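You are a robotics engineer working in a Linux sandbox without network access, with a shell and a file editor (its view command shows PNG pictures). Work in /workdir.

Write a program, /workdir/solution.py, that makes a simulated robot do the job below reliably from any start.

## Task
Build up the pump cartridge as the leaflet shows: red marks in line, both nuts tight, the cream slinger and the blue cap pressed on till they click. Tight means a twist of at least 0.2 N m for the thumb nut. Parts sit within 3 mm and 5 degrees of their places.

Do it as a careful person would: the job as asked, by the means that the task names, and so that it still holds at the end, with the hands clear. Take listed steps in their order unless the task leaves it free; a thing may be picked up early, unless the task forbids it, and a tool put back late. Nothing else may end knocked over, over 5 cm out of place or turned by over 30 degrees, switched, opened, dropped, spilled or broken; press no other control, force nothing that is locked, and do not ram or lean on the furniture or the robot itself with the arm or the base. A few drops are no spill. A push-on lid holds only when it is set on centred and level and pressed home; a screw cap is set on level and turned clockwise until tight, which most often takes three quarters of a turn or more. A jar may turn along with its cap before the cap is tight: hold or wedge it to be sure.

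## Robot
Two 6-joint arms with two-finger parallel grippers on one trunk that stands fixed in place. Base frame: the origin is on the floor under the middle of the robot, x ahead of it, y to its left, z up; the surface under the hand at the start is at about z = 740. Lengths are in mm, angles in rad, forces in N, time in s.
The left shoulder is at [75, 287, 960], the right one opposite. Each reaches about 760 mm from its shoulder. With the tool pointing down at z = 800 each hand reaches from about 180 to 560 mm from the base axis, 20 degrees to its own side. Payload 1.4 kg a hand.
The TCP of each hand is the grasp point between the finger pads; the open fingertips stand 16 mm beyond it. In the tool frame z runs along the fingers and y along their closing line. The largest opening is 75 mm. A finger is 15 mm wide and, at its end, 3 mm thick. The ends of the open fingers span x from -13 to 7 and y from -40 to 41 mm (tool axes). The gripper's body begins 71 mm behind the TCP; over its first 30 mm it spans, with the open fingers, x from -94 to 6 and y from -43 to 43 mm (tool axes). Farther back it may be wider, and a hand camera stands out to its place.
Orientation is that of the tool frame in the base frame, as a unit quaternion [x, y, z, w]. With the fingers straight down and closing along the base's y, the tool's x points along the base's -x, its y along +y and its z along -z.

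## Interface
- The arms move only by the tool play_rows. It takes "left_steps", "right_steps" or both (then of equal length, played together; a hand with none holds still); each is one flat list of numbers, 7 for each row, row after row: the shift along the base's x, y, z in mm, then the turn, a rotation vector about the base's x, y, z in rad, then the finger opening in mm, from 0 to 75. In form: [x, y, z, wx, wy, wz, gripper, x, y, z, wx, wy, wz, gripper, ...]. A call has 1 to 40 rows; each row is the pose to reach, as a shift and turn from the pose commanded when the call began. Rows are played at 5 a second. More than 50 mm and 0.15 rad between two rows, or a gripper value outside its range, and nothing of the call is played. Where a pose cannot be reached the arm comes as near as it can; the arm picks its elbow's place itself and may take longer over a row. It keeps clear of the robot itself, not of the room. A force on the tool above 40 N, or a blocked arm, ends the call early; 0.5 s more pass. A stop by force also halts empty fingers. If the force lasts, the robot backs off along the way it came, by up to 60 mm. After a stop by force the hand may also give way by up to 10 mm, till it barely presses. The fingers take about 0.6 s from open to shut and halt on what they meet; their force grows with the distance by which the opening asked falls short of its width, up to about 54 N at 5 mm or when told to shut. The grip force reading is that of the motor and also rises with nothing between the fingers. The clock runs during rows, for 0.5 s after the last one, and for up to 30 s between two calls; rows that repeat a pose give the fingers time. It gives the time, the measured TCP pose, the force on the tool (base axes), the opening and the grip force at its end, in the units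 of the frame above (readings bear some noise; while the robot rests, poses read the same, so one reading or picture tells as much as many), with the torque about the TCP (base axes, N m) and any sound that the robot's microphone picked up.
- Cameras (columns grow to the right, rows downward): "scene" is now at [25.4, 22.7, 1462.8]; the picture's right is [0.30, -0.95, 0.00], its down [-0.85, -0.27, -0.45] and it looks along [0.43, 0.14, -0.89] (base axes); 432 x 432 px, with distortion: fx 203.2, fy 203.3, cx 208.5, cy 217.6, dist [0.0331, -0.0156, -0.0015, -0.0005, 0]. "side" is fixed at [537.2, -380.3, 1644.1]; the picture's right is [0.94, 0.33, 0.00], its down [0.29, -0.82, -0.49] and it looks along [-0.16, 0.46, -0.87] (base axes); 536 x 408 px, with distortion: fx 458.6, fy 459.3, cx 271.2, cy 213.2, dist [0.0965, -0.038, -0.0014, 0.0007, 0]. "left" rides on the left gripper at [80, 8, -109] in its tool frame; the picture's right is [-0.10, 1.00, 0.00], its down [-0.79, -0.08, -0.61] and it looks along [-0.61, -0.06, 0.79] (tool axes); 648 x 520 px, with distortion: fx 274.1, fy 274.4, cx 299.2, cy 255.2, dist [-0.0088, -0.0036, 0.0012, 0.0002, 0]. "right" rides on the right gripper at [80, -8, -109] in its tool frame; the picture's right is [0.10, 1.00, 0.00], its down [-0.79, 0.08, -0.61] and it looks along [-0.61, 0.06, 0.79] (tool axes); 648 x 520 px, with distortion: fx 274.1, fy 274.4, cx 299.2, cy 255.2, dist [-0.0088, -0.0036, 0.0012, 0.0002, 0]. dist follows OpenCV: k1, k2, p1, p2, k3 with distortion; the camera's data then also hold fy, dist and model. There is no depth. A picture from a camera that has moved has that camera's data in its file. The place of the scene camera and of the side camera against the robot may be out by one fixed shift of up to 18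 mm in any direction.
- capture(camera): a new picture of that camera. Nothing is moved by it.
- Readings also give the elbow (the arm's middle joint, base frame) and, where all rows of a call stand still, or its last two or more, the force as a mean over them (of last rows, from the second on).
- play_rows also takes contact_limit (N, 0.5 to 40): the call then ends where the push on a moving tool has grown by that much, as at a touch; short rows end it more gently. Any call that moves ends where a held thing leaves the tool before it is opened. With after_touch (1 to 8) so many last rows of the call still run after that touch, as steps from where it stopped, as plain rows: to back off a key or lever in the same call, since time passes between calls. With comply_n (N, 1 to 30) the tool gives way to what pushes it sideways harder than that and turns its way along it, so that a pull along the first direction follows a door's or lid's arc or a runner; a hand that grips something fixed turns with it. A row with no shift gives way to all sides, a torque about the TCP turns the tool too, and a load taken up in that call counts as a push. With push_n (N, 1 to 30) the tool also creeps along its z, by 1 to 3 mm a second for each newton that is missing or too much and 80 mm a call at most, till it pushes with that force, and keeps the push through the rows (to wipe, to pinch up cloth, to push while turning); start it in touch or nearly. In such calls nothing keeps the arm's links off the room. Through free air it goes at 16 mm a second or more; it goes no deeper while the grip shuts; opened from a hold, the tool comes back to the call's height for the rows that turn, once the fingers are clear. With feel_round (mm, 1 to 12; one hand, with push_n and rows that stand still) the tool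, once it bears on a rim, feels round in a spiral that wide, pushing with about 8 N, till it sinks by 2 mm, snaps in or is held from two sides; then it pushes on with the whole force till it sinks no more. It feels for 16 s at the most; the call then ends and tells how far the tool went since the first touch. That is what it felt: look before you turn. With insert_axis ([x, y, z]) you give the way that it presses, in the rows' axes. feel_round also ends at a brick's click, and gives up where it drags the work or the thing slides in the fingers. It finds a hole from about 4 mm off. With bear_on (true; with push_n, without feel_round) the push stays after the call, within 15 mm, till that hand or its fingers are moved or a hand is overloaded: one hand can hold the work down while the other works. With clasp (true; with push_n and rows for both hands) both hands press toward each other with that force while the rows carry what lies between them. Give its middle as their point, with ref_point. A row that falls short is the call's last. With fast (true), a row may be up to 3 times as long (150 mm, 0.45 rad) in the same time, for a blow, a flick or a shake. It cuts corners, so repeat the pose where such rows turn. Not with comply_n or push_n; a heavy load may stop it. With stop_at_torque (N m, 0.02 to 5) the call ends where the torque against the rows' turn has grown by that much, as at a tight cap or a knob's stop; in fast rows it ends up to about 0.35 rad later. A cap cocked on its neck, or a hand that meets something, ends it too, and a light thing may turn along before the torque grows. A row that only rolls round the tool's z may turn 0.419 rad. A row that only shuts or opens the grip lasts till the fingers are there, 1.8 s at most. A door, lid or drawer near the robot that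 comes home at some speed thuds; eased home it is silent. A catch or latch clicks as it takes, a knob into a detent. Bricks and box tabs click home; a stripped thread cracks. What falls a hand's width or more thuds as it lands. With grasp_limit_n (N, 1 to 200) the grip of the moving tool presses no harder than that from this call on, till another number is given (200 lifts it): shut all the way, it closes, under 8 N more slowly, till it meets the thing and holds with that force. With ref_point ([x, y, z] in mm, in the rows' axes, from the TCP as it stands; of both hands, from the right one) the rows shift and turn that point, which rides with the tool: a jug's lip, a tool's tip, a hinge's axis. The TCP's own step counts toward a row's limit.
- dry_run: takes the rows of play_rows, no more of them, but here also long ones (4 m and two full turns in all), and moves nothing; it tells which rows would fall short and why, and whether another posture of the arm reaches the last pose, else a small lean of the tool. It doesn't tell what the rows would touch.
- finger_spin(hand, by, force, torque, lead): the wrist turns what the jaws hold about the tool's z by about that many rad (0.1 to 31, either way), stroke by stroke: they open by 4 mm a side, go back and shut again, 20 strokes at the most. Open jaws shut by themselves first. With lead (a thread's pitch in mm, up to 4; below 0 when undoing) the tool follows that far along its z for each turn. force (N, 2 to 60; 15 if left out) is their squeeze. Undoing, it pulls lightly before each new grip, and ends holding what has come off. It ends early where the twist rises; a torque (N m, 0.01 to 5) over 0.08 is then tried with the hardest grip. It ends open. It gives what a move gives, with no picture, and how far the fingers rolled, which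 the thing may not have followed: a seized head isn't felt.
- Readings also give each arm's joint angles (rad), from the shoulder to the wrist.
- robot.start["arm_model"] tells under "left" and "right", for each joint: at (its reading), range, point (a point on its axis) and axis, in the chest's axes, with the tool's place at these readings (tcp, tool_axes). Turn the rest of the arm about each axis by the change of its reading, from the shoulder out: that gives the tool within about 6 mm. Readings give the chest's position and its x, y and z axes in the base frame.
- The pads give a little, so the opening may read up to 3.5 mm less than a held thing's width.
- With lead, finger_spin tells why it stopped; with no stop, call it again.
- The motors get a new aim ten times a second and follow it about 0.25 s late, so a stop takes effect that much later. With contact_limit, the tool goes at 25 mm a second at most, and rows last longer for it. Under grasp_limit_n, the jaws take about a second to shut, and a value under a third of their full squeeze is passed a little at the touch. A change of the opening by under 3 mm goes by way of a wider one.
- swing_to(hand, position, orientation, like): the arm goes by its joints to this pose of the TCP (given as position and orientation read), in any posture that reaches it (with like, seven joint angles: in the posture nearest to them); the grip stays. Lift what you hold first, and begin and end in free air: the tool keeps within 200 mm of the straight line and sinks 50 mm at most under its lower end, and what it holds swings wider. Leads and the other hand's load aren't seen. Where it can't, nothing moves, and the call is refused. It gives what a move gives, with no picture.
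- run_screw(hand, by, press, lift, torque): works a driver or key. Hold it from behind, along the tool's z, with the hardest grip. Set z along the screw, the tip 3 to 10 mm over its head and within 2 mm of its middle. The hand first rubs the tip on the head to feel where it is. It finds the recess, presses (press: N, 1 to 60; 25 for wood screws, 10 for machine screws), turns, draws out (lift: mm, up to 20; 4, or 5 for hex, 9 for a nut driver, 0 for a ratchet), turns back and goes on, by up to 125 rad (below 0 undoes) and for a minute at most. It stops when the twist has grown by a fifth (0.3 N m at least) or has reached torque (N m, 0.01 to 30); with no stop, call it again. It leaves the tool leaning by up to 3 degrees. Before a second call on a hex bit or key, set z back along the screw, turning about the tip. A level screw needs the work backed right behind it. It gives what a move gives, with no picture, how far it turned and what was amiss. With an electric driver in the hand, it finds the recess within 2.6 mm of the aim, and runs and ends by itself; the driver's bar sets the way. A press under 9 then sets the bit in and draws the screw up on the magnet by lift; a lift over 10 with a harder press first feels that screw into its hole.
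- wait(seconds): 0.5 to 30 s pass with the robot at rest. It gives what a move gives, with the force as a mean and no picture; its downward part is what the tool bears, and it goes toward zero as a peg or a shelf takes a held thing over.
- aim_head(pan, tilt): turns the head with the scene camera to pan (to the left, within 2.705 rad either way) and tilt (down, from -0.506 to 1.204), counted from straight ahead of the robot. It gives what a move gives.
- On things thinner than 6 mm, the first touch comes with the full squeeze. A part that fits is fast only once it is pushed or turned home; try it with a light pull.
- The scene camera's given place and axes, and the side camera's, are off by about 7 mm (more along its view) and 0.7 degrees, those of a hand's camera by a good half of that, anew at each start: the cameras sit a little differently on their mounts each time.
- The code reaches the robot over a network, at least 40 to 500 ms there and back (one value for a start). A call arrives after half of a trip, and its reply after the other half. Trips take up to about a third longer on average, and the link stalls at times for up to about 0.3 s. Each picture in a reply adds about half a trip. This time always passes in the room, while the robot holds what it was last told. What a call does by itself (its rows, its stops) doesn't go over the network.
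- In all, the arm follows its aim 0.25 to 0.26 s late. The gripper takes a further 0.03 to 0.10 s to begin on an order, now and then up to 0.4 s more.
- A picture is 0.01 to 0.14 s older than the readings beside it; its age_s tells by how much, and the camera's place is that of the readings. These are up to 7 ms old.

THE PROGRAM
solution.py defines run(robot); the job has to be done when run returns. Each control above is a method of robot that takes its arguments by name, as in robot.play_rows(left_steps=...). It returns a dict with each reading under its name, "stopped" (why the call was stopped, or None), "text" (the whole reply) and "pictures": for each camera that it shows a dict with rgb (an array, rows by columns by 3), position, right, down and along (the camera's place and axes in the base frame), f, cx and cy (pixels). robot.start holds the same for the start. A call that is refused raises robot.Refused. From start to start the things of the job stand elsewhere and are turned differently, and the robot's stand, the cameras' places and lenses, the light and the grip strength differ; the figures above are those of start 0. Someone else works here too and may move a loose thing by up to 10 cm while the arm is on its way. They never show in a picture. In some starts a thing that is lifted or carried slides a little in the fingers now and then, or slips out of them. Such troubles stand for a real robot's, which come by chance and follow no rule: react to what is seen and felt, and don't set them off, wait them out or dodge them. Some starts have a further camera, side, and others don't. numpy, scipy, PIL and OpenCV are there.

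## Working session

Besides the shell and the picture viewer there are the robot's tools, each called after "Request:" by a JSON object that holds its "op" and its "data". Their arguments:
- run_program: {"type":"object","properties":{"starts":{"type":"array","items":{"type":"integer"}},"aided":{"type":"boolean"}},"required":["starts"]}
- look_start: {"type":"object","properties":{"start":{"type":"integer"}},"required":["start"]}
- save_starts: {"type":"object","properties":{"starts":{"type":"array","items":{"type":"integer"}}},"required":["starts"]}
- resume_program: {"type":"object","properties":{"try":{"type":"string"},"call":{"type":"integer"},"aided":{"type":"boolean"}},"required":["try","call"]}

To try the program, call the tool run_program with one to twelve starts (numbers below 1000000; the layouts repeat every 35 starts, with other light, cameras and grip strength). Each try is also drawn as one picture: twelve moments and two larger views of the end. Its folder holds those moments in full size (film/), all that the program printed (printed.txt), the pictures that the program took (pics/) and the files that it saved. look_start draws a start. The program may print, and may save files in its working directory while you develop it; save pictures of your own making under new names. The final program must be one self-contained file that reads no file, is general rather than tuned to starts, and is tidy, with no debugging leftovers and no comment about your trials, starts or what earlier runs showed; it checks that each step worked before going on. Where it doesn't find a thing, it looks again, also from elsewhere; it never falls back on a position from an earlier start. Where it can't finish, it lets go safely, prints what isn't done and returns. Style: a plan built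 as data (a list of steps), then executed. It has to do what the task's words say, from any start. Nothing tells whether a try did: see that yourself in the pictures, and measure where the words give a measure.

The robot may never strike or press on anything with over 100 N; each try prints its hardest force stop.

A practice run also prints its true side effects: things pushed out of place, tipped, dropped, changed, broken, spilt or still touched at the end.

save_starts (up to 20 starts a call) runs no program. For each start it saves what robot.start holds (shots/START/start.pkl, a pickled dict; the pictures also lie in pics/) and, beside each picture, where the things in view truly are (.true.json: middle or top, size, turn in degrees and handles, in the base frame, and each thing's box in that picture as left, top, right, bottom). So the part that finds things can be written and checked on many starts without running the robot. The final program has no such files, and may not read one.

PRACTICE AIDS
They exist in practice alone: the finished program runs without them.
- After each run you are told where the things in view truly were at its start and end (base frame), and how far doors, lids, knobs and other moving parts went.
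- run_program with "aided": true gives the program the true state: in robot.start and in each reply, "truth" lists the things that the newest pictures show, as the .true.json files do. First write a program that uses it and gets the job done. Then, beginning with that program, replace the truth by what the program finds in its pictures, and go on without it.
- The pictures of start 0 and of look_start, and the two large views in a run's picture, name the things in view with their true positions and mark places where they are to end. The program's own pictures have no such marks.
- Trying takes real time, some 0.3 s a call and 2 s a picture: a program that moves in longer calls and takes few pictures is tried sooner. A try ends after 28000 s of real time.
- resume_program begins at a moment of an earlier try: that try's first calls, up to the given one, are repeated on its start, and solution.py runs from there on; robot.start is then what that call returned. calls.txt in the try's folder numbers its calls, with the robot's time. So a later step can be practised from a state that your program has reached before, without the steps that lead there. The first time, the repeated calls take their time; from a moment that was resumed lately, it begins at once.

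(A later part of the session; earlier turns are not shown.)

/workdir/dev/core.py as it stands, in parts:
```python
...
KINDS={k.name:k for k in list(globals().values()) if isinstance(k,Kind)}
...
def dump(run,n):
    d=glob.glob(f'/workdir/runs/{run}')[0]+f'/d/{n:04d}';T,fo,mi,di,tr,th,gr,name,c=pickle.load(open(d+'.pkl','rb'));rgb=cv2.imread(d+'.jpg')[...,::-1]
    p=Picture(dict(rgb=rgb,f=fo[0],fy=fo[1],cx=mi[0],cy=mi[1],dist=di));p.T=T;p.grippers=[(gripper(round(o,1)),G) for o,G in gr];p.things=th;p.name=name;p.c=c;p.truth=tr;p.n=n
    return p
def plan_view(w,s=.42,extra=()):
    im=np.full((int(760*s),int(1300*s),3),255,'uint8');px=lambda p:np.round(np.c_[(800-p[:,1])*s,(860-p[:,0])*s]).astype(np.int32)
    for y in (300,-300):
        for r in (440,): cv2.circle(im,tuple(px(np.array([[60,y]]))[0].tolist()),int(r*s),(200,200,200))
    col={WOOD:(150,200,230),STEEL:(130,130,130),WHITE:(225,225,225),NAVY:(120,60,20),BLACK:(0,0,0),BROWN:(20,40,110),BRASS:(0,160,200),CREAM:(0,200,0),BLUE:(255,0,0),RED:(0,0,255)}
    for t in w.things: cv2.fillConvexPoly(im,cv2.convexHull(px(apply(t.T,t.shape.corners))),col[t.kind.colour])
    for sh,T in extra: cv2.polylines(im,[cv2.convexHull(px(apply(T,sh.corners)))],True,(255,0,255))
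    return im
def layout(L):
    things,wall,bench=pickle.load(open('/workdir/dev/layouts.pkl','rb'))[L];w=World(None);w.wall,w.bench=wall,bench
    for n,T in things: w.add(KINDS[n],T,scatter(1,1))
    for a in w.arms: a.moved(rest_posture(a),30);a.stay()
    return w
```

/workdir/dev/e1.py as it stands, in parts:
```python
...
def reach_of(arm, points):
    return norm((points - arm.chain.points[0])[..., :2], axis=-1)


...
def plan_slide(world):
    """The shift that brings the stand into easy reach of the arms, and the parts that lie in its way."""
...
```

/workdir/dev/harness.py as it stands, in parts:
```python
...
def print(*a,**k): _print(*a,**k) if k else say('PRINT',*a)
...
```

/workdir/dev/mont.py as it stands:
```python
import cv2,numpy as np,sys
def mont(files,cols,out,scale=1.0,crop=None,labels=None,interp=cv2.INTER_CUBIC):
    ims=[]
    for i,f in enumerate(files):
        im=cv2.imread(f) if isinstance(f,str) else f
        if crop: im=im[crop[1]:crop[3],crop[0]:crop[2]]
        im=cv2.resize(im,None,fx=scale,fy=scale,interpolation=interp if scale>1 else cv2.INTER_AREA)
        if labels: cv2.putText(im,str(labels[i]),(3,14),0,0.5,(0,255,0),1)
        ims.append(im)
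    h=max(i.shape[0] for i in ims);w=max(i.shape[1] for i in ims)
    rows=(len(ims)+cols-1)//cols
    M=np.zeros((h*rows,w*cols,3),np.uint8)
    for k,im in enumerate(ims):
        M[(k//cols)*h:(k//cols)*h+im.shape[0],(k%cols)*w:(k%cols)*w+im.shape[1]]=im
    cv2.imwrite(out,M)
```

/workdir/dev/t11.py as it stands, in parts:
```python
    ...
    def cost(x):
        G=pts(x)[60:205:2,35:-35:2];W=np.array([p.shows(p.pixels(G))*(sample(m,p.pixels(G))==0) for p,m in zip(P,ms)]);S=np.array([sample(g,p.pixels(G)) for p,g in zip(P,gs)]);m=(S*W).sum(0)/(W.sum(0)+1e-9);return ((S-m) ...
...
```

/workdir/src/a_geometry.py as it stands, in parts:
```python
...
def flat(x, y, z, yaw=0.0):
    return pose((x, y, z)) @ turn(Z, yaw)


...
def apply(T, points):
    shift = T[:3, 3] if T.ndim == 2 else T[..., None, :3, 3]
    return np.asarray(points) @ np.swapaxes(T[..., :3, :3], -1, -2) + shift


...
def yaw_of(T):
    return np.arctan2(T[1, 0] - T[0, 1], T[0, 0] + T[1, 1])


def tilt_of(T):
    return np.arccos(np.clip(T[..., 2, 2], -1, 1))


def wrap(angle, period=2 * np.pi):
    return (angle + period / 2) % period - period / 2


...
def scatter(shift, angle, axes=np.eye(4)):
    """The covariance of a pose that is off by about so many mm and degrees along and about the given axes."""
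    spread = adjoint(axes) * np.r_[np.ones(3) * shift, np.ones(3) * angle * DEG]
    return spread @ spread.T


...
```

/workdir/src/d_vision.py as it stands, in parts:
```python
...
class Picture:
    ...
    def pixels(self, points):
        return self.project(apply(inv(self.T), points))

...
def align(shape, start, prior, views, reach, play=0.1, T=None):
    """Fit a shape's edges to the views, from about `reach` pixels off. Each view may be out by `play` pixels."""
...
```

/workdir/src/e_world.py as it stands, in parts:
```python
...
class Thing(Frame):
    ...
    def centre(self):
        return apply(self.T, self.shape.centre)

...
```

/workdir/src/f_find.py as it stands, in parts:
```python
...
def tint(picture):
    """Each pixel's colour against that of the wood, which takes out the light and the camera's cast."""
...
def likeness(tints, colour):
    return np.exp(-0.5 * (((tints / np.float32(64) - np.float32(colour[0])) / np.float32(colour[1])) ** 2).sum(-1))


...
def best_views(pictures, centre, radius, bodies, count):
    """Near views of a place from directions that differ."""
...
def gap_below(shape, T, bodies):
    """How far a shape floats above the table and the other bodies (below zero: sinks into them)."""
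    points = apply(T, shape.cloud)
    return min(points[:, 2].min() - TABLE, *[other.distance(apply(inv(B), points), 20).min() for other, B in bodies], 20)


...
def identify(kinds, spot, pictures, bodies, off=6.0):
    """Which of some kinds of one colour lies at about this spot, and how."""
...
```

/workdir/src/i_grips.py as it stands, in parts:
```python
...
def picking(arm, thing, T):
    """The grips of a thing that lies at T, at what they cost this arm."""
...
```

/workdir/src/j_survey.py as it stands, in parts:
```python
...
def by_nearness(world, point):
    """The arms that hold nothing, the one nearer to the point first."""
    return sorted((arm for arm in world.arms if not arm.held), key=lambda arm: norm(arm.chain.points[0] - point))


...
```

```bash
cd /workdir; cat dev/cl.py; W=160 dev/lg 028_start134 425 480; python dev/cl.py 028_start134 428-482
```

```text
import sys;sys.path.insert(0,'/workdir/dev')
from core import *
np.set_printoptions(suppress=True,precision=1,linewidth=200)
C=pickle.load(open(f'/workdir/runs/{sys.argv[1]}/calls.pkl','rb'))
f=lambda v,p=1:' '.join(f'{x:.{p}f}' for x in v)
for spec in sys.argv[2:]:
  a,b=map(int,spec.split('-'));T0=None
  for n,name,cq,q,F,M,goal,held in C:
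    if a<=n<=b:
        ch=Chain(1 if name=='left' else -1);T,K=ch.forward(q),ch.forward(cq);T0=T if T0 is None else T0
        print(n,name[0],'d',f(T[:3,3]-T0[:3,3]),'yaw',f([yaw_of(T@inv(T0))],2),'| lead',f(K[:3,3]-T[:3,3]),f([yaw_of(K@inv(T))],3),'F',f(F,0),'Mz',f(M[2:],2),'lean',round(180-tilt_of(T)/DEG))
 427 see r stand q=0.63 n=622 d=232 [1.8 -1.8 0.6 -0.2 -0.1 0.2]
 427 see r end cover q=0.89 n=682 d=200 [-0.3 0.3 -0.3 -0.1 -0.1 0]
 427 see r thumb nut q=0.58 n=182 d=153 [-0.3 0.2 -0.1 0.3 0.8 -0.2]
 431 see l stand q=0.54 n=912 d=312 [0.8 0.4 -0.4 0.1 -0.2 -0.1]
 431 see l end cover q=0.71 n=424 d=300 [0.2 -0.2 0.1 0.1 0 0]
 431 see l thumb nut q=0.58 n=85 d=268 [0.2 0 0.3 -0.1 -0.5 0]
 431 see r stand q=0.77 n=668 d=208 [-0.1 1.2 -0.1 0.2 0.1 -0.1]
 431 see r end cover q=0.85 n=653 d=174 [-0.4 -0.1 0.3 0 -0.1 0]
 431 see r thumb nut q=0.62 n=183 d=153 [-0.2 0.1 0 0.1 0.2 -0.3]
 431 line_up 
 433 tap 10 aim [0 0] [-0.1 -0.6 7.3] [0.1 -0.4 7.3] F [2.2 2.5 1.1] 
 434 is_caught True 
 434 lower [-0.1 -0.5 8] lean 7 right 
 437 stroke left 7.2 3.1 [1.0s]
 437 stroke right 6.6 3.1 
 440 see l stand q=0.64 n=716 d=235 [1.7 -0.3 -0.2 -0.1 -0.1 0]
 440 see l end cover q=0.81 n=552 d=208 [0.2 0.4 -0.3 -0.2 0.1 -0.1]
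 440 see l thumb nut q=0.58 n=249 d=165 [0.1 0 -0.1 0.1 -0.1 0]
 469 !! play_rows stopped in row 10 (left hand): the torque grew by the amount asked; the commanded pose is now the measured one ['stopped in row 10 (left hand)
 471 is_tight False [0.03 0.03 0.15] 22.8 
 474 !! play_rows stopped in row 4 (left hand): the torque grew by the amount asked; the commanded pose is now the measured one ['stopped in row 4 (left hand): 
 476 is_tight False [-0.01 -0.05 0.23] 23.1 
 479 !! play_rows stopped in row 6 (left hand): the torque grew by the amount asked; the commanded pose is now the measured one ['stopped in row 6 (left hand): 
428 r d 0.0 0.0 0.0 yaw 0.00 | lead 0.3 0.1 2.3 0.003 F -0 2 -1 Mz -0.01 lean 4
429 l d -27.5 173.7 -19.3 yaw -2.34 | lead -2.2 0.4 -1.5 0.003 F 1 -0 0 Mz -0.01 lean 42
432 r d -0.0 -1.2 -10.0 yaw 0.00 | lead -0.2 -0.3 -1.7 0.004 F -0 -0 1 Mz 0.01 lean 4
433 r d 0.1 -1.1 -10.2 yaw 0.01 | lead 0.5 0.2 -1.1 -0.008 F 2 2 1 Mz 0.02 lean 4
434 r d 0.0 -1.1 -9.5 yaw 0.02 | lead 0.8 0.2 10.4 -0.003 F 1 2 -2 Mz 0.00 lean 4
435 r d 0.2 -1.2 -10.0 yaw 0.02 | lead -0.5 0.1 0.5 -0.001 F -0 -1 -1 Mz -0.02 lean 4
436 r d 0.1 -1.2 -10.0 yaw 0.02 | lead -0.5 0.1 0.5 -0.000 F -1 0 -1 Mz -0.01 lean 4
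437 r d 0.0 -2.7 14.9 yaw 0.02 | lead -0.1 1.1 5.0 0.003 F -0 -1 -1 Mz 0.00 lean 4
438 r d -92.9 -326.2 85.3 yaw -2.59 | lead -1.4 -0.8 -0.0 -0.012 F 2 0 1 Mz 0.04 lean 0
439 l d 3.5 7.3 15.3 yaw -2.03 | lead -0.2 0.0 -0.1 -0.002 F 0 1 0 Mz 0.01 lean 2
441 l d 2.9 4.7 -9.6 yaw -2.03 | lead -0.3 0.7 -0.1 0.001 F -0 1 0 Mz -0.02 lean 2
442 l d 2.6 5.3 -11.6 yaw 1.12 | lead -1.2 1.9 2.3 -0.009 F 5 -3 -1 Mz 0.05 lean 2
443 l d 4.7 4.4 -9.7 yaw -2.04 | lead -0.7 1.3 2.4 0.008 F 4 -2 0 Mz 0.00 lean 2
444 l d 3.6 6.8 -12.0 yaw 1.13 | lead -1.5 0.6 2.5 -0.014 F 2 -2 1 Mz 0.05 lean 2
445 l d 3.8 5.4 -10.3 yaw -2.04 | lead 0.1 0.4 2.4 0.009 F -2 1 -1 Mz 0.01 lean 2
446 l d 4.6 5.8 -8.0 yaw -2.03 | lead -0.6 -0.0 0.1 -0.002 F -0 1 -1 Mz 0.00 lean 2
447 l d 2.8 6.4 -10.2 yaw 1.13 | lead -0.6 0.7 0.4 -0.013 F 3 -4 -0 Mz 0.03 lean 2
448 l d 4.3 4.3 -10.6 yaw -2.04 | lead -0.2 1.3 2.5 0.009 F 4 -2 -0 Mz -0.02 lean 2
449 l d 4.3 7.0 -12.5 yaw 1.13 | lead -2.2 0.1 2.3 -0.014 F 1 -2 -0 Mz 0.09 lean 2
450 l d 5.3 4.1 -10.8 yaw -2.04 | lead -1.3 1.4 2.2 0.008 F 3 -3 1 Mz 0.00 lean 2
451 l d 3.8 6.4 -13.6 yaw 1.13 | lead -1.6 0.7 2.9 -0.013 F -1 0 1 Mz 0.04 lean 2
452 l d 4.8 3.3 -11.0 yaw -2.04 | lead -0.8 2.2 1.9 0.009 F 0 1 0 Mz -0.01 lean 2
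453 l d 4.1 6.7 -13.4 yaw 1.13 | lead -1.9 0.4 2.2 -0.013 F -3 2 1 Mz 0.04 lean 2
454 l d 4.5 4.6 -11.9 yaw -2.04 | lead -0.5 0.9 2.3 0.007 F 5 -2 0 Mz -0.03 lean 2
455 l d 3.5 4.7 -10.5 yaw -2.03 | lead 0.5 0.9 0.9 -0.001 F -1 0 0 Mz 0.04 lean 2
456 l d 3.5 6.1 -12.1 yaw 1.13 | lead -1.0 1.0 1.0 -0.014 F 3 -3 -0 Mz 0.07 lean 2
457 l d 4.5 4.6 -11.2 yaw -2.03 | lead -0.1 1.0 1.8 0.004 F 0 -1 -1 Mz -0.06 lean 2
458 l d 3.4 7.0 -14.2 yaw 1.12 | lead -0.9 0.2 2.7 -0.002 F -4 2 0 Mz 0.07 lean 2
459 l d 4.6 3.7 -11.6 yaw -2.04 | lead -0.2 1.9 1.7 0.007 F 1 0 -1 Mz -0.01 lean 2
460 l d 4.0 6.7 -14.4 yaw 1.12 | lead -1.5 0.5 2.3 -0.010 F 2 -1 2 Mz 0.07 lean 2
461 l d 4.8 3.7 -12.1 yaw -2.04 | lead -0.4 1.9 1.7 0.009 F 3 -1 0 Mz -0.02 lean 2
462 l d 3.5 6.5 -14.6 yaw 1.12 | lead -1.0 0.6 2.1 -0.005 F 5 -4 -0 Mz 0.04 lean 2
463 l d 4.9 4.9 -12.8 yaw -2.04 | lead -0.5 0.7 1.9 0.007 F 6 -2 -1 Mz 0.01 lean 2
464 l d 4.6 5.6 -12.0 yaw -2.03 | lead -0.3 -0.1 1.1 0.001 F -0 -1 -1 Mz 0.01 lean 2
465 l d 2.3 5.6 -14.0 yaw 1.13 | lead 0.2 1.3 1.3 -0.012 F 2 -1 2 Mz 0.02 lean 2
466 l d 4.3 3.3 -12.9 yaw -2.04 | lead 0.1 2.1 1.8 0.011 F 2 -2 1 Mz -0.04 lean 2
467 l d 3.6 6.1 -15.4 yaw 1.13 | lead -1.1 0.8 2.1 -0.017 F 1 0 1 Mz 0.09 lean 2
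468 l d 4.4 5.1 -12.9 yaw -2.03 | lead 0.0 0.3 1.3 0.004 F 6 -3 0 Mz 0.01 lean 2
469 l d 3.0 4.4 -12.5 yaw -2.76 | lead 0.0 -0.0 0.0 -0.000 F 1 -1 -0 Mz -0.17 lean 2
470 l d 3.0 4.5 -12.6 yaw -2.76 | lead 0.1 -0.1 0.1 -0.000 F 1 -0 1 Mz -0.12 lean 2
471 l d 2.5 4.0 -12.6 yaw -2.76 | lead -0.4 0.6 0.0 -0.041 F -0 1 -0 Mz 0.15 lean 2
472 l d 3.6 2.7 -13.8 yaw -2.02 | lead 1.2 2.2 1.4 -0.008 F -3 1 -0 Mz -0.07 lean 2
473 l d 4.9 4.5 -12.7 yaw -2.01 | lead -0.1 0.4 0.4 -0.015 F -1 1 -1 Mz 0.03 lean 2
474 l d 4.2 4.6 -12.6 yaw -2.03 | lead 0.0 -0.0 0.0 -0.000 F 1 -0 1 Mz -0.01 lean 2
475 l d 4.1 4.6 -12.7 yaw -2.03 | lead 0.1 0.0 0.1 0.000 F 1 1 -1 Mz 0.06 lean 2
476 l d 3.3 4.0 -12.9 yaw -2.04 | lead -1.4 0.5 0.3 -0.036 F -1 1 1 Mz 0.23 lean 2
477 l d 5.0 4.3 -12.9 yaw -2.03 | lead -0.2 0.6 0.1 0.001 F 0 -0 1 Mz 0.01 lean 2
478 l d 4.3 4.6 -13.2 yaw -2.02 | lead 0.4 0.3 0.4 -0.005 F -1 1 0 Mz 0.03 lean 2
479 l d 4.0 4.3 -13.0 yaw -2.15 | lead -0.0 0.0 -0.0 0.000 F 2 -1 0 Mz -0.25 lean 2
480 l d 4.0 4.5 -13.1 yaw -2.15 | lead -0.0 -0.1 0.1 -0.002 F 1 -1 0 Mz -0.14 lean 2
481 l d 2.9 3.8 -13.1 yaw -2.15 | lead -1.0 0.5 -0.0 -0.043 F 1 -0 1 Mz 0.07 lean 2
482 l d 3.3 3.3 -16.9 yaw -2.01 | lead 1.5 1.6 3.5 -0.018 F 1 -2 -1 Mz -0.01 lean 2
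```

```bash
cd /workdir; cat > dev/t34.py <<'E'
import sys,glob,re,collections
R=collections.defaultdict(list)
for d in sorted(glob.glob(f'/workdir/runs/{sys.argv[1]}')):
    cur=[]
    for l in open(d+'/log.txt'):
        if 'Fitter.inspect' in l:
            m=re.search(r'inspect \[\s*(\S+)\s+(\S+?)\s*\] (\[.*?\])',l);cur.append(f"{d[-3:]}@{l[:4].strip()}:{float(m[1]):.2f}/{float(m[2]):.1f}")
        if 'checkpoint' in l:
            k=re.search(r'checkpoint (.*?) real',l)[1];R[k]+=cur[:1];cur=[]
for k,v in R.items(): print(k,' '.join(v))
E
python dev/t34.py '028*'; cd dev; python -c "
from core import *
for L in range(35):
    w=layout(L);s=w.stand;r=sorted(round(reach_of(a,s.centre)) for a in w.arms);print(L,s.centre[:2].round(),round(yaw_of(s.T)/DEG),r,(plan_slide(w)[0][:2],len(plan_slide(w)[1])) if r[0]>=460 else '',end=' | ')
"
```

```text
survey 
stand 
1 dowel pin 129@157:0.47/0.3 130@164:0.36/0.0 131@80:0.45/1.0 132@127:0.38/-0.1 133@104:0.56/2.0 134@93:0.30/-0.5 136@270:0.43/0.3 137@151:0.35/0.6 138@100:0.30/-0.2 139@106:0.37/-0.2 140@96:0.46/0.4
2 dowel pin 129@179:0.38/-0.3 130@220:0.40/0.3 131@102:0.42/2.5 132@149:0.48/0.3 133@126:0.43/2.3 134@115:0.31/9.4 136@300:0.38/2.0 137@267:0.44/0.2 138@122:0.31/1.6 139@216:0.41/0.5 140@118:0.41/0.1
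3 thick stator ring 129@203:0.67/0.7 130@260:0.66/0.7 131@126:0.66/0.9 132@176:0.70/-0.1 133@184:0.57/0.5 134@139:0.64/1.4 135@151:0.70/-0.1 136@324:0.62/-0.9 137@291:0.59/-0.2 138@146:0.60/0.6 139@240:0.57/-1.2 140@142:0.58/0.1
4 tall rotor 129@232:0.58/0.4 130@288:0.58/0.4 131@150:0.64/-1.1 132@200:0.60/-0.7 133@247:0.51/-0.2 134@163:0.61/0.2 135@175:0.64/-0.2 136@361:0.58/0.5 137@315:0.63/-0.9 138@170:0.61/0.2 139@264:0.56/-0.9 140@166:0.57/-0.9
5 long vane 129@253:0.58/2.7 130@309:0.55/0.1 131@171:0.65/0.2 132@221:0.68/0.3 133@270:0.49/0.5 134@184:0.59/0.3 135@196:0.54/-0.0 136@382:0.62/0.7 137@337:0.63/0.1 138@192:0.56/0.6 139@286:0.58/0.2 140@187:0.69/0.7
6 long vane 129@275:0.45/0.2 130@330:0.54/-0.2 131@192:0.71/0.1 132@243:0.59/1.3 133@291:0.55/0.0 134@205:0.65/0.2 135@217:0.60/-0.2 136@403:0.57/-0.5 137@358:0.60/0.1 138@213:0.52/0.7 139@307:0.46/0.1 140@212:0.61/0.6
7 middle plate 129@297:0.73/-0.2 130@352:0.81/0.2 131@214:0.75/0.3 132@265:0.66/0.8 134@227:0.67/-0.7 135@260:0.68/0.6 137@380:0.66/-0.1 138@235:0.70/0.3 139@348:0.66/-0.6 140@234:0.68/-0.7
8 thin stator ring 129@321:0.64/-0.7 130@374:0.69/0.6 131@236:0.58/-1.4 134@249:0.64/0.3 135@282:0.62/0.8 137@402:0.63/0.2 138@257:0.57/0.8 139@383:0.64/0.4 140@264:0.56/0.6
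9 short rotor 129@345:0.67/-0.2 130@404:0.60/-0.0 131@262:0.63/0.5 134@273:0.71/0.0 135@306:0.66/0.8 137@426:0.70/0.3 138@281:0.63/0.3 139@407:0.61/1.5 140@288:0.75/-0.1
10 short vane 129@368:0.58/0.3 130@426:0.55/0.4 131@283:0.64/0.3 134@295:0.58/0.2 135@327:0.41/-0.1 137@489:0.47/6.7 138@302:0.54/2.1 139@460:0.46/0.9
11 short vane 129@408:0.62/-0.2 130@452:0.48/6.2 131@322:0.44/0.2 134@318:0.52/0.1 135@358:0.66/2.3 137@529:0.43/0.0 138@333:0.67/-0.1 139@544:0.55/0.5
12 end cover 129@559:0.66/-0.1 130@481:0.76/0.1 131@346:0.82/-0.1 134@369:0.81/0.0 135@380:0.79/0.2 137@553:0.77/0.1 138@355:0.71/0.9 139@597:0.71/-0.1
13 washer 129@581:0.54/1.4 130@503:0.56/0.8 131@369:0.58/1.8 134@391:0.53/1.6 135@435:0.55/4.4 137@575:0.53/4.0 138@379:0.54/1.9 139@619:0.52/3.3
14 washer 129@606:0.52/2.0 130@524:0.51/0.7 131@391:0.63/3.9 134@413:0.54/3.8 135@458:0.53/4.4 137@600:0.58/2.0 138@415:0.57/4.0 139@641:0.56/0.3
15 thumb nut 138@637:0.61/5.2
16 thumb nut 134@744:0.64/0.2 139@1065:0.62/7.5
17 bearing bush 129@907:0.62/3.5 130@865:0.63/2.3 131@854:0.59/2.6 134@769:0.64/0.6 135@717:0.59/3.2 137@983:0.54/0.5 138@902:0.57/2.2 139@1089:0.53/1.8
18 slinger 
19 blue cap 
20 red valve 129@1059:0.61/1.8 131@999:0.57/2.2 134@911:0.54/0.3 135@909:0.67/0.2
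0 [396.  71.] -15 [407, 501]  | 1 [566. 100.] -78 [544, 645] (array([-130,  -30]), 1) | 2 [438. 153.] 135 [406, 590]  | 3 [561. 158.] -71 [521, 679] (array([-140,   50]), 1) | 4 [603. 111.] 68 [575, 681] (array([-260,   10]), 2) | 5 [524. 233.] 178 [469, 707] (array([-260,    0]), 1) | 6 [496. 224.] -7 [443, 682]  | 7 [631.  74.] -101 [614, 683] (array([-260,   10]), 1) | 8 [478. 135.] -112 [449, 603]  | 9 [524.  35.] 15 [534, 572] (array([-130,   10]), 0) | 10 [526. 184.] -83 [480, 672] (array([-80, -40]), 1) | 11 [558. 165.] 171 [516, 681] (array([-260,  -20]), 1) | 12 [498.  97.] -15 [483, 591] (array([-110,  -10]), 0) | 13 [419. 189.] -179 [376, 607]  | 14 [616.  75.] 178 [600, 671] (array([-250,  -10]), 1) | 15 [611. 284.] 8 [551, 803] (array([-260,  -30]), 2) | 16 [520. 303.] 78 [460, 758] (array([  0, -50]), 0) | 17 [471. 264.] 7 [413, 698]  | 18 [594. 178.] -134 [548, 717] (array([-100,   20]), 0) | 19 [566. 117.] 52 [538, 656] (array([-190,  -50]), 1) | 20 [404. 194.] -97 [360, 602]  | 21 [517. 111.] -2 [495, 615] (array([-100,  -70]), 1) | 22 [392. 139.] 105 [369, 550]  | 23 [424.  97.] -147 [417, 539]  | 24 [369. 189.] -2 [328, 578]  | 25 [274. 170.] -7 [250, 516]  | 26 [341.  77.] 7 [359, 470]  | 27 [515. 203.] 107 [465, 678] (array([-70, -20]), 0) | 28 [360. 192.] -80 [319, 576]  | 29 [447.  36.] -177 [468, 513] (array([-20,  10]), 0) | 30 [491. 149.] -95 [457, 622]  | 31 [606. 229.] -8 [551, 760] (array([-260,   10]), 1) | 32 [427. 248.] 102 [371, 660]  | 33 [408. 150.] -146 [379, 569]  | 34 [524.  68.] 126 [519, 592] (array([-90,  20]), 1) | 
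```

```bash
cd /workdir; W=170 dev/lg 028_start129 606 626; W=170 dev/lg 028_start130 670 770 'identify|seek|choose|close_on|PRINT|!!|set_down'; cat dev/show.py
```

```text
 606 see r stand q=0.69 n=593 d=226 [1.1 0.4 -0.5 0.1 -0.2 -0.1]
 606 see r end cover q=0.85 n=632 d=192 [0.1 -0.1 0.1 0 0.1 0]
 606 inspect [0.52 1.99] [605, 606] [([40.0, 0.1], 94.0, -51, 0), ([-41.0, -0.1], 94.0, -157, 0)] 
 606 ==== checkpoint 14 washer real 2051s cpu 172s
 606 choose_grip thumb nut at [614 -88 758] cost inf 
 606 choose_grip thumb nut at [614 -87 758] cost inf 
 606 PRINT trying again: the thumb nut lies where it cannot be gripped
 606 Hand.back_off 
 606 Hand.back_off 
 608 see r parts tray q=0.63 n=785 d=238 [1 0.9 0.1 0.2 -0.2 -0.1]
 610 see r parts tray q=0.76 n=638 d=222 [0.7 0.3 0.6 0.1 0 0.1]
 612 see r parts tray q=0.71 n=332 d=139 [0.6 -0.7 -0.3 -0.1 -0.1 0]
 612 close_looks [614 -88 755] 85.2 [608, 610, 612] 
 614 see r parts tray q=0.87 n=717 d=195 [-0.5 -0.4 -0.6 -0.1 0.1 0.1]
 616 see r parts tray q=0.81 n=786 d=261 [0.6 0.6 0.1 0.1 0 0.1]
 618 see r parts tray q=0.85 n=674 d=223 [1.7 -1.6 -0.2 -0.2 -0.2 -0.2]
 618 close_looks [614 -88 755] 245.2 [614, 616, 618] 
 618 seek thumb nut [(array([614., -87., 749]), 180)] true [([327.0, -39.0, 752.0], 0.0, 90), ([618.0, -89.0, 749.0], -147.0, 180)] [1.6s]
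 618 choose_grip thumb nut at [614 -87 758] cost 3.88 right w=15.0 lean=53 [2.8s]
 620 see r parts tray q=0.64 n=912 d=174 [0.9 -0.5 0.2 0 0 0]
 620 see r thumb nut q=0.52 n=200 d=186 [0.3 -0.3 -0.2 0 0 -0.2]
 622 see r parts tray q=0.54 n=1160 d=163 [0.2 -0.5 0.4 0 0.2 0.2]
 622 see r thumb nut q=0.55 n=201 d=162 [0.4 0.1 -0.2 0 0 -0.4]
 625 close_on TROUBLE the fingers shut to 22.5 mm and missed the thumb nut
 625 PRINT trying again: the fingers shut to 22.5 mm and missed the thumb nut
 625 Hand.back_off 
 626 Hand.back_off 
 672 close_on 24.0 of 24.5 
 674 !! play_rows stopped in row 11 (right hand): the held thing left the tool; the commanded pose is now the measured one ['stopped in row 11 (right hand): the held thin
 674 PRINT trying again: stopped in row 11 (right hand): the held thing left the tool; the commanded pose is now the measured one
 681 identify [525 -182.5 749] thumb nut 0.21 tilt 89 
 687 identify [520 -182.5 762] thumb nut 0.11 tilt 92 
 687 identify [537.5 -155 775] thumb nut -0.04 tilt 0 
 693 identify [522.5 -177.5 762] thumb nut 0.25 tilt 90 
 693 identify [557.5 -195 775] thumb nut -0.15 tilt 121 
 699 identify [520 -177.5 762] thumb nut 0.29 tilt 91 
 705 identify [532.5 -177.5 749] thumb nut 0.32 tilt 92 
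 711 identify [525 -182.5 762] thumb nut 0.26 tilt 90 
 711 identify [500 -177.5 775] thumb nut -0.01 tilt 94 
 717 identify [527.5 -180 762] thumb nut 0.25 tilt 90 
 717 seek thumb nut [(array([306., 165., 848]), 0)] true [([314.0, 165.0, 847.0], 153.0, 0), ([541.0, -173.0, 752.0], -137.0, 90)] [10.2s]
 750 identify [530 -177.5 749] thumb nut 0.22 tilt 0 
 756 identify [527.5 -180 762] thumb nut 0.23 tilt 89 
 756 identify [502.5 -165 775] thumb nut -0.04 tilt 69 
 762 identify [520 -187.5 762] thumb nut 0.27 tilt 90 
 762 choose_grip thumb nut at [533 -186 753] cost 3.95 right w=15.0 lean=8 [2.5s]
 769 close_on TROUBLE the fingers shut to 22.6 mm and missed the thumb nut
 769 PRINT trying again: the fingers shut to 22.6 mm and missed the thumb nut
"""show.py run n1 n2 ... [-b box] [-s scale] [-f] : dumps with overlays"""
from core import *
import argparse
a=argparse.ArgumentParser();a.add_argument('run');a.add_argument('n',type=int,nargs='+');a.add_argument('-b',type=int,default=0);a.add_argument('-s',type=float,default=1);a.add_argument('-c',type=int,default=3);a.add_argument('-r',action='store_true');a.add_argument('-p',type=float,nargs=3);a=a.parse_args()
ims=[]
for n in a.n:
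    p=dump(a.run,n);th,name,c=p.things,p.name,p.c
    B=[] if a.r else [(KINDS[k].shape,T) for k,T in th if k!='leaflet' and apply(inv(p.T),T[:3,3])[2]>10 and (p.shows(p.pixels(T[:3,3]),-200))]
    im=draw(p,B,a.s,(a.p or c) if a.b else None,a.b);cv2.putText(im,f'{n} {name}',(4,14),0,.5,(0,255,255),1);ims.append(im)
while len(ims)%a.c and len(ims)>a.c: ims.append(ims[0]*0)
cv2.imwrite('/workdir/v/a.png',np.vstack([np.hstack(ims[i:i+a.c]) for i in range(0,len(ims),a.c)]))
```

```bash
cd /workdir/dev; python show.py '028*130' 677 679 681 683 685 687 764 766 -b 110 -s 2.6 -c 4 -p 535 -178 752; cp ../v/a.png ../v/b.png; python show.py '028*129' 620 622 -b 130 -s 3.5 -c 2
```

```text
(no output)
```

View /workdir/v/b.png

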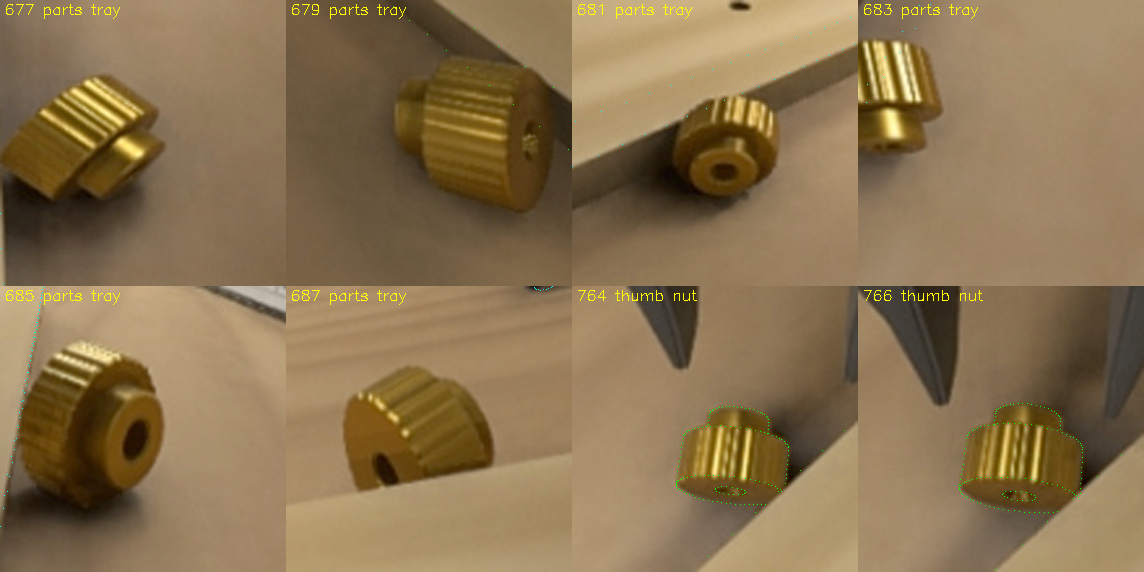

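View /workdir/v/a.png

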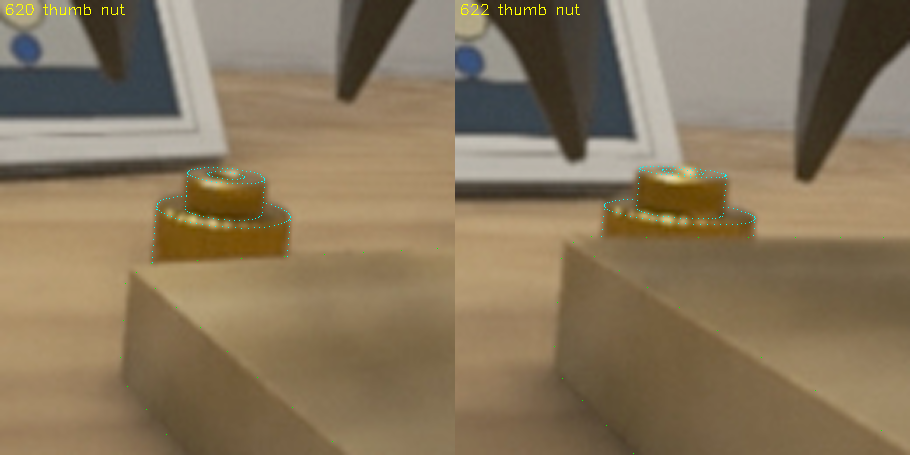

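```bash
cd /workdir/dev; cat > t35.py <<'E'
from core import *
P=[dump('028*130',n) for n in (677,679,681,683,685,687)]
B=[(KINDS[k].shape,T) for k,T in P[-1].things]
ims=[]
for p in P:
    u=p.pixels(np.array([527,-180,752.])).astype(int);u=np.clip(u,70,p.size-70);s=np.s_[u[1]-70:u[1]+70,u[0]-70:u[0]+70]
    t=tint(p)[s];ims.append(np.vstack([p.rgb[s][...,::-1],np.repeat((255*likeness(t,BRASS)).astype('uint8')[...,None],3,2)]))
cv2.imwrite('../v/a.png',cv2.resize(np.hstack(ims),None,fx=1.4,fy=1.4))
for S in (P[:3],P[3:]):
    f=identify([NUT],flat(525,-182,752),S,B,8);print(f.merit,apply(f.T,NUT.shape.centre),f.T[:3,2],gap_below(NUT.shape,f.T,B))
    V=best_views(S,f.T[:3,3],30,B,4);g=align(NUT.shape,f.T,scatter(2,3),V,3,2);print(g.quality)
    V=best_views(S,f.T[:3,3],30,[],4);g=align(NUT.shape,f.T,scatter(2,3),V,3,2);print(g.quality)
E
python t35.py
```

```text
0.026186153312539512 [ 525.26 -181.96  743.8 ] [-0.02  0.    1.  ] -5.171804124106529
0.16093846589288757
0.16093846589288757
0.118078824195046 [ 525.23 -178.88  752.09] [-0.64  0.77 -0.03] -2.043445758172936
0.31798035176145395
0.2891004048302756
```

View /workdir/v/a.png

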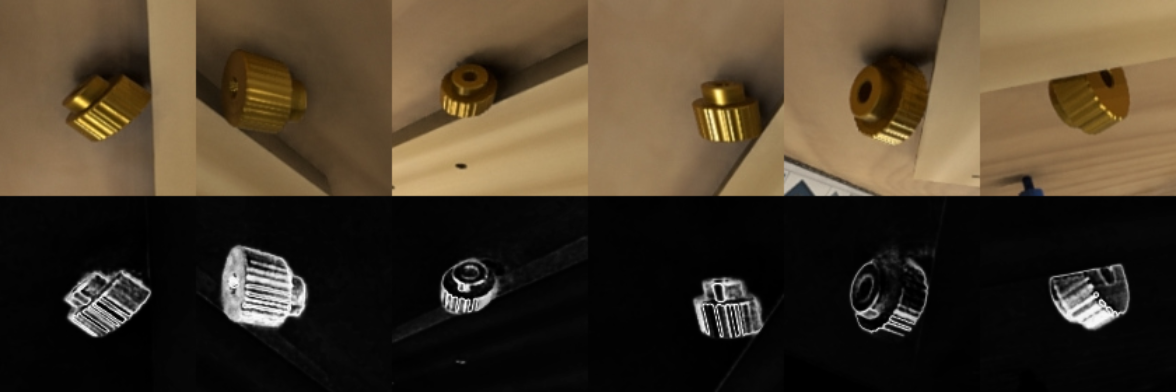

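```bash
cd /workdir/dev; cat > t36.py <<'E'
from core import *
ims=[]
for L in (3,4,9,12,15,22,23,28,31,34,16,18):
    w=layout(L);ex=[];im=None;th=list(w.things)
    for st in PLAN:
        c=[(min(picking(a,t,t.T).cost.min() for a in w.arms),k,t) for k,t in enumerate(w.all(st.kind))]
        if not c: continue
        c,_,t=min(c);a=by_nearness(w,t.centre)[0]
        if c>9:
            o=t.centre-a.chain.points[0]
            print(L,t.kind.name,t.centre.round(),'r',round(reach_of(a,t.centre)),'tilt',round(tilt_of(t.T)/DEG),'yaw to radial',round(wrap(yaw_of(t.T)-np.arctan2(o[1],o[0]),np.pi)/DEG),'nearest',round(reach_of(a,apply(t.T,t.shape.corners)).min()));ex.append(t.body)
        w.things.remove(t)
    w.things=th;im=plan_view(w,.36,ex);cv2.putText(im,str(L),(4,16),0,.6,(0,0,0),2);ims.append(im)
cv2.imwrite('../v/a.png',np.vstack([np.hstack(ims[i:i+3]) for i in range(0,12,3)]))
E
python t36.py
```

```text
3 middle plate [637. 591. 754.] r 646 tilt 18 yaw to radial 84 nearest 614
4 middle plate [726. 581. 755.] r 723 tilt 12 yaw to radial -22 nearest 670
9 end cover [571. 491. 755.] r 546 tilt 16 yaw to radial 72 nearest 506
12 end cover [589. 439. 754.] r 547 tilt 12 yaw to radial 83 nearest 513
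15 middle plate [672. 474. 757.] r 636 tilt 24 yaw to radial 64 nearest 595
15 thumb nut [706.  23. 749.] r 703 tilt 0 yaw to radial 22 nearest 690
22 middle plate [670. 542. 753.] r 656 tilt 17 yaw to radial -62 nearest 613
23 middle plate [639. 630. 755.] r 666 tilt 0 yaw to radial 56 nearest 621
23 short rotor [713. 606. 762.] r 721 tilt 0 yaw to radial 26 nearest 700
23 slinger [702. -25. 746.] r 698 tilt 0 yaw to radial -25 nearest 686
28 middle plate [413. 686. 745.] r 523 tilt 0 yaw to radial -55 nearest 477
31 middle plate [659. 637. 745.] r 687 tilt 0 yaw to radial -36 nearest 636
34 middle plate [344. 570. 745.] r 392 tilt 0 yaw to radial -45 nearest 343
16 thin stator ring [625. 676. 757.] r 679 tilt 10 yaw to radial -43 nearest 628
18 thin stator ring [615. 620. 757.] r 641 tilt 0 yaw to radial 67 nearest 600
```

View /workdir/v/a.png

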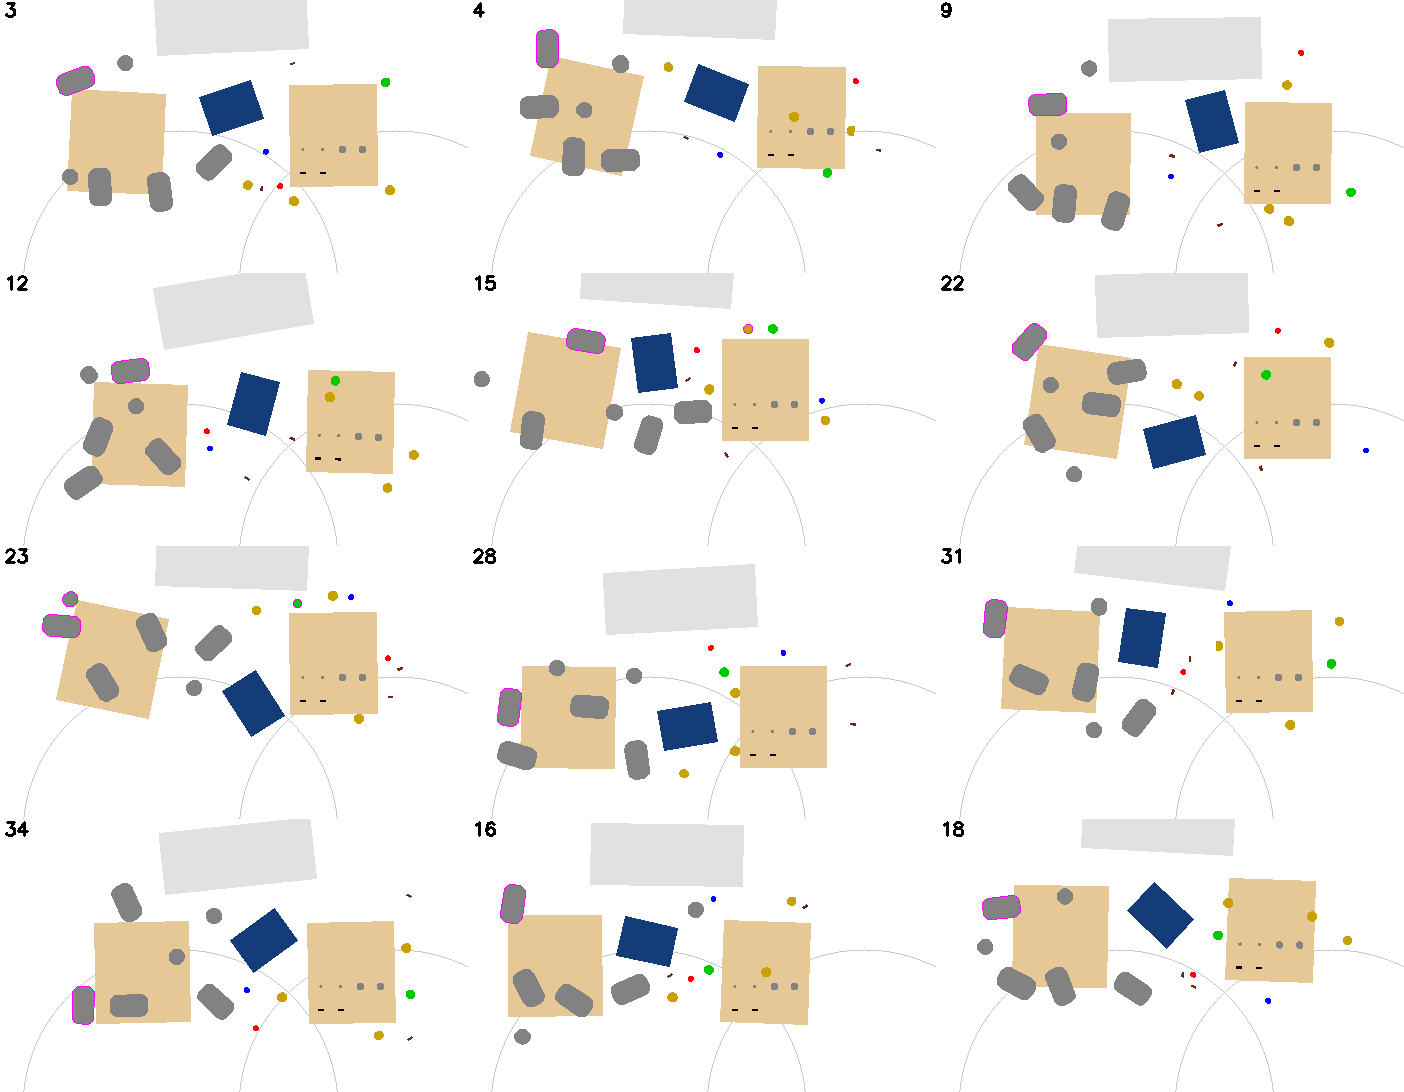

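```bash
cd /workdir; W=140 dev/lg 028_start134 319 368 'tap|choose|close_on|PRINT|!!|cover q|lower|rotor q|ring q'; echo; W=140 dev/lg 028_start129 420 556 'tap|choose|close_on|PRINT|!!|lower' | awk '!/tap/{c=0} /tap/{c++} c<4'; echo;  W=140 dev/lg 028_start139 545 596 'tap|choose|close_on|PRINT|!!|lower|cover q' | awk '!/tap/{c=0} /tap/{c++} c<4'
```

```text
 320 see l end cover q=0.89 n=659 d=188 [0.3 -0.1 -0.5 -0.1 0 -0.2]
 322 see l end cover q=0.85 n=732 d=163 [-0.2 0 -0.4 -0.1 0.1 0]
 324 close_on 59.3 of 60.0 
 328 see l thin stator ring q=0.47 n=357 d=211 [-0.3 0 -0.6 0 -0.1 0]
 328 see l end cover q=0.65 n=863 d=147 [-0.6 0.1 -0.2 0.1 0.2 -0.2]
 332 see r thin stator ring q=0.71 n=533 d=240 [0.2 -0.2 -0.3 0 0.1 0]
 332 see r end cover q=0.64 n=595 d=214 [0.8 0.4 -0.2 0.2 -0.3 0]
 332 see l thin stator ring q=0.54 n=351 d=194 [0.1 -0.1 -0.1 0 0.1 0]
 332 see l end cover q=0.69 n=865 d=147 [-0.3 0 -0.1 0 0.1 -0.2]
 334 tap 26 aim [0 0] [0.8 -0.1 27.9] [2.4 -1 25.9] F [0.7 -0.4 -0.9] 
 336 tap 26 aim [-0.3 0] [0.2 -0.1 29.5] [1.5 -0.7 24.9] F [1.6 -0.6 -0.9] 
 338 tap 26 aim [-0.6 0] [-0.9 -0.7 27.3] [0.8 -1.6 25.2] F [-3.1 2.4 -2.8] 
 340 tap 26 aim [-0.3 0.6] [0.1 0.4 27.3] [1.4 0.1 24.6] F [-0.6 0.6 -1.8] 
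 342 tap 26 aim [-0.6 0.6] [0 1 28.6] [1.8 0.5 25.1] F [1.2 -0.1 -1.1] 
 344 tap 26 aim [-0.9 0.3] [-1.6 1.7 27.4] [-0.4 1.7 25.3] F [-0.8 0.7 -2.2] 
 346 tap 26 aim [-0.9 0] [-0.6 -1 28.7] [0.5 -2.6 25.9] F [-1.6 1.1 -2.9] 
 348 tap 26 aim [-0.9 0.3] [-1.2 0.9 26.6] [0.4 0.5 24.2] F [-0.4 -0.1 -2.6] 
 350 tap 26 aim [-0.9 0] [-1.2 -0.4 27.5] [0.2 -1.1 25] F [0.4 0 -2.1] 
 352 tap 26 aim [0.9 1.5] [0.4 0.5 28.2] [1.3 -0.2 24.3] F [0.4 -0.9 -1] 
 352 lower TROUBLE the end cover does not go in
 352 PRINT trying again: the end cover does not go in
 357 see l thin stator ring q=0.48 n=348 d=205 [-0.2 -0.1 0.1 0 -0.1 0]
 357 see l end cover q=0.66 n=863 d=147 [-0.2 0.1 -0.2 0.1 0.1 0]
 361 see r thin stator ring q=0.63 n=657 d=222 [0.4 0.3 0.4 -0.1 0.1 0.1]
 361 see r end cover q=0.72 n=706 d=192 [0 -0.3 0.4 0.2 -0.5 0.1]
 361 see l thin stator ring q=0.48 n=365 d=188 [0.1 0 -0.5 0 0.1 0]
 361 see l end cover q=0.68 n=864 d=147 [0 0 0 -0.1 0.2 -0.1]
 363 tap 26 aim [0 0] [-0.1 -0.5 25.1] [-0.2 -0.4 20] F [-1 0.8 -1.8] 
 364 lower [1.3 -0.6 0.6] lean 8 left 
 368 see l end cover q=0.75 n=761 d=176 [-1.4 0.2 0.9 0.1 0.2 0.1]

 422 close_on 59.0 of 60.0 
 432 close_on 59.8 of 60.0 
 444 tap 26 aim [0 0] [2 0.5 42.5] [4.6 2.3 41] F [-0.4 -1.3 -2.6] 
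 446 tap 26 aim [0 0] [1.3 0.3 41.8] [2.1 0.8 36.9] F [0 -0.4 -1.3] 
 448 tap 26 aim [-0.3 0] [-0.6 0 40.3] [0.2 1.9 41] F [-0.8 -2.1 -1.3] 
 462 lower TROUBLE the end cover does not go in
 462 PRINT trying again: the end cover does not go in
 464 choose_grip end cover at [462 35 776] cost 3.70 right w=60.0 lean=1 
 464 choose_grip end cover at [435 2 776] cost 2.45 right w=60.0 lean=14 
 464 choose_grip end cover at [430 8 776] cost 2.45 right w=60.0 lean=14 
 464 choose_grip end cover at [429 7 776] cost 2.93 left w=60.0 lean=1 
 464 choose_grip end cover at [434 1 776] cost 3.08 right w=60.0 lean=14 
 464 choose_grip end cover at [436 72 776] cost 3.96 right w=60.0 lean=1 
 464 choose_grip end cover at [430 77 776] cost 2.55 left w=60.0 lean=3 
 464 choose_grip end cover at [417 -390 776] cost 2.45 right w=60.0 lean=14 
 464 choose_grip end cover at [415 -388 776] cost 2.45 right w=60.0 lean=14 
 464 choose_grip end cover at [417 -391 776] cost 2.45 right w=60.0 lean=14 
 464 choose_grip end cover at [411 -395 776] cost 2.67 right w=60.0 lean=14 
 464 choose_grip end cover at [387 -417 776] cost 3.14 right w=60.0 lean=6 
 464 choose_grip end cover at [387 -426 776] cost 2.45 right w=60.0 lean=14 
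 464 choose_grip end cover at [390 -420 776] cost 2.45 right w=60.0 lean=14 
 464 choose_grip end cover at [384 -425 776] cost 3.14 right w=60.0 lean=6 
 464 choose_grip end cover at [326 -445 776] cost 3.18 right w=60.0 lean=9 
 478 choose_grip end cover at [439 2 740] cost 7.95 left w=60.0 lean=45 
 484 close_on 59.2 of 60.0 
 493 close_on 59.6 of 60.0 
 505 tap 26 aim [0 0] [1 1.9 42.8] [2.1 4.1 40.1] F [-0.4 -1.1 -1.9] 
 507 tap 26 aim [0 0] [0.6 0.1 43.9] [2.1 -0.1 38.3] F [1.4 7.2 -3] 
 509 tap 26 aim [-0.3 0] [-0.4 -0.3 41.4] [0.1 -0.1 37.1] F [-0.7 0 -2.2] 
 523 lower TROUBLE the end cover does not go in
 523 PRINT trying again: the end cover does not go in
 525 choose_grip end cover at [465 32 778] cost 3.75 right w=60.0 lean=2 
 525 choose_grip end cover at [432 4 778] cost 3.13 right w=60.0 lean=3 
 525 choose_grip end cover at [429 12 778] cost 2.44 right w=60.0 lean=17 
 525 choose_grip end cover at [433 5 778] cost 2.57 right w=60.0 lean=17 
 525 choose_grip end cover at [428 12 778] cost 2.54 right w=60.0 lean=17 
 525 choose_grip end cover at [426 -398 778] cost 2.44 right w=60.0 lean=17 
 525 choose_grip end cover at [429 -389 778] cost 2.80 right w=60.0 lean=9 
 525 choose_grip end cover at [432 -393 778] cost 2.44 right w=60.0 lean=17 
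 525 choose_grip end cover at [430 -390 778] cost 2.44 right w=60.0 lean=17 
 525 choose_grip end cover at [394 -423 778] cost 2.44 right w=60.0 lean=17 
 525 choose_grip end cover at [390 -423 778] cost 2.51 right w=60.0 lean=17 
 525 choose_grip end cover at [391 -415 778] cost 3.13 right w=60.0 lean=3 
 525 choose_grip end cover at [392 -423 778] cost 2.44 right w=60.0 lean=17 
 525 choose_grip end cover at [317 -450 778] cost 2.44 right w=60.0 lean=17 
 525 choose_grip end cover at [317 -451 778] cost 2.44 right w=60.0 lean=17 
 525 choose_grip end cover at [314 -445 778] cost 3.47 right w=60.0 lean=9 
 538 choose_grip end cover at [428 14 740] cost 0.32 left w=60.0 lean=0 
 544 close_on 59.5 of 60.0 
 553 tap 26 aim [0 0] [0.5 0.7 23.9] [1.2 1.4 20.1] F [-3 0 -2.6] 
 554 lower [0.9 0.5 0] lean 0 left 

 546 see l end cover q=0.83 n=766 d=189 [0.8 -0.5 -0.2 0 0 -0.1]
 548 see l end cover q=0.70 n=856 d=164 [0.2 0 0 0 0 -0.1]
 550 close_on 59.4 of 60.0 
 554 see l end cover q=0.65 n=844 d=149 [0.1 0 -0.3 0.6 0.1 -0.2]
 558 see r end cover q=0.60 n=779 d=189 [-0.3 -0.2 0.6 -0.3 -0.3 -0.5]
 558 see l end cover q=0.63 n=844 d=149 [0.2 0 -0.1 0.1 0.2 0.4]
 560 tap 26 aim [0 0] [1 0.3 27.1] [1.1 0 24.7] F [0.2 -0.1 -1.7] 
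 562 tap 26 aim [-0.3 0] [-0.7 -1.1 28] [-0.1 -0.9 23.3] F [-1.9 0.9 -2.5] 
 564 tap 26 aim [-0.3 0.3] [-1.1 0.7 27.2] [-0.1 1.3 24.8] F [-5 3.3 -2.8] 
 578 lower TROUBLE the end cover does not go in
 578 PRINT trying again: the end cover does not go in
 583 see l end cover q=0.63 n=844 d=149 [0 0 0 0.2 -0.1 0.1]
 587 see r end cover q=0.71 n=546 d=256 [0.1 0.1 0.6 -0.3 -0.2 0]
 587 see l end cover q=0.65 n=845 d=149 [-0.2 0 0 0.1 0.2 -0.1]
 589 tap 26 aim [0 0] [0.8 -0.1 26] [1.6 -0.2 25.8] F [-0.8 0.9 -0.5] 
 591 tap 26 aim [-0.3 0] [0.4 -0.5 26.2] [1.1 -0.9 22.1] F [0.3 -0.9 -1.6] 
 592 lower [1.2 -1.2 0.5] lean 0 left 
 596 see l end cover q=0.75 n=657 d=185 [-1.2 -0.7 0.3 0.1 0.1 0]
```

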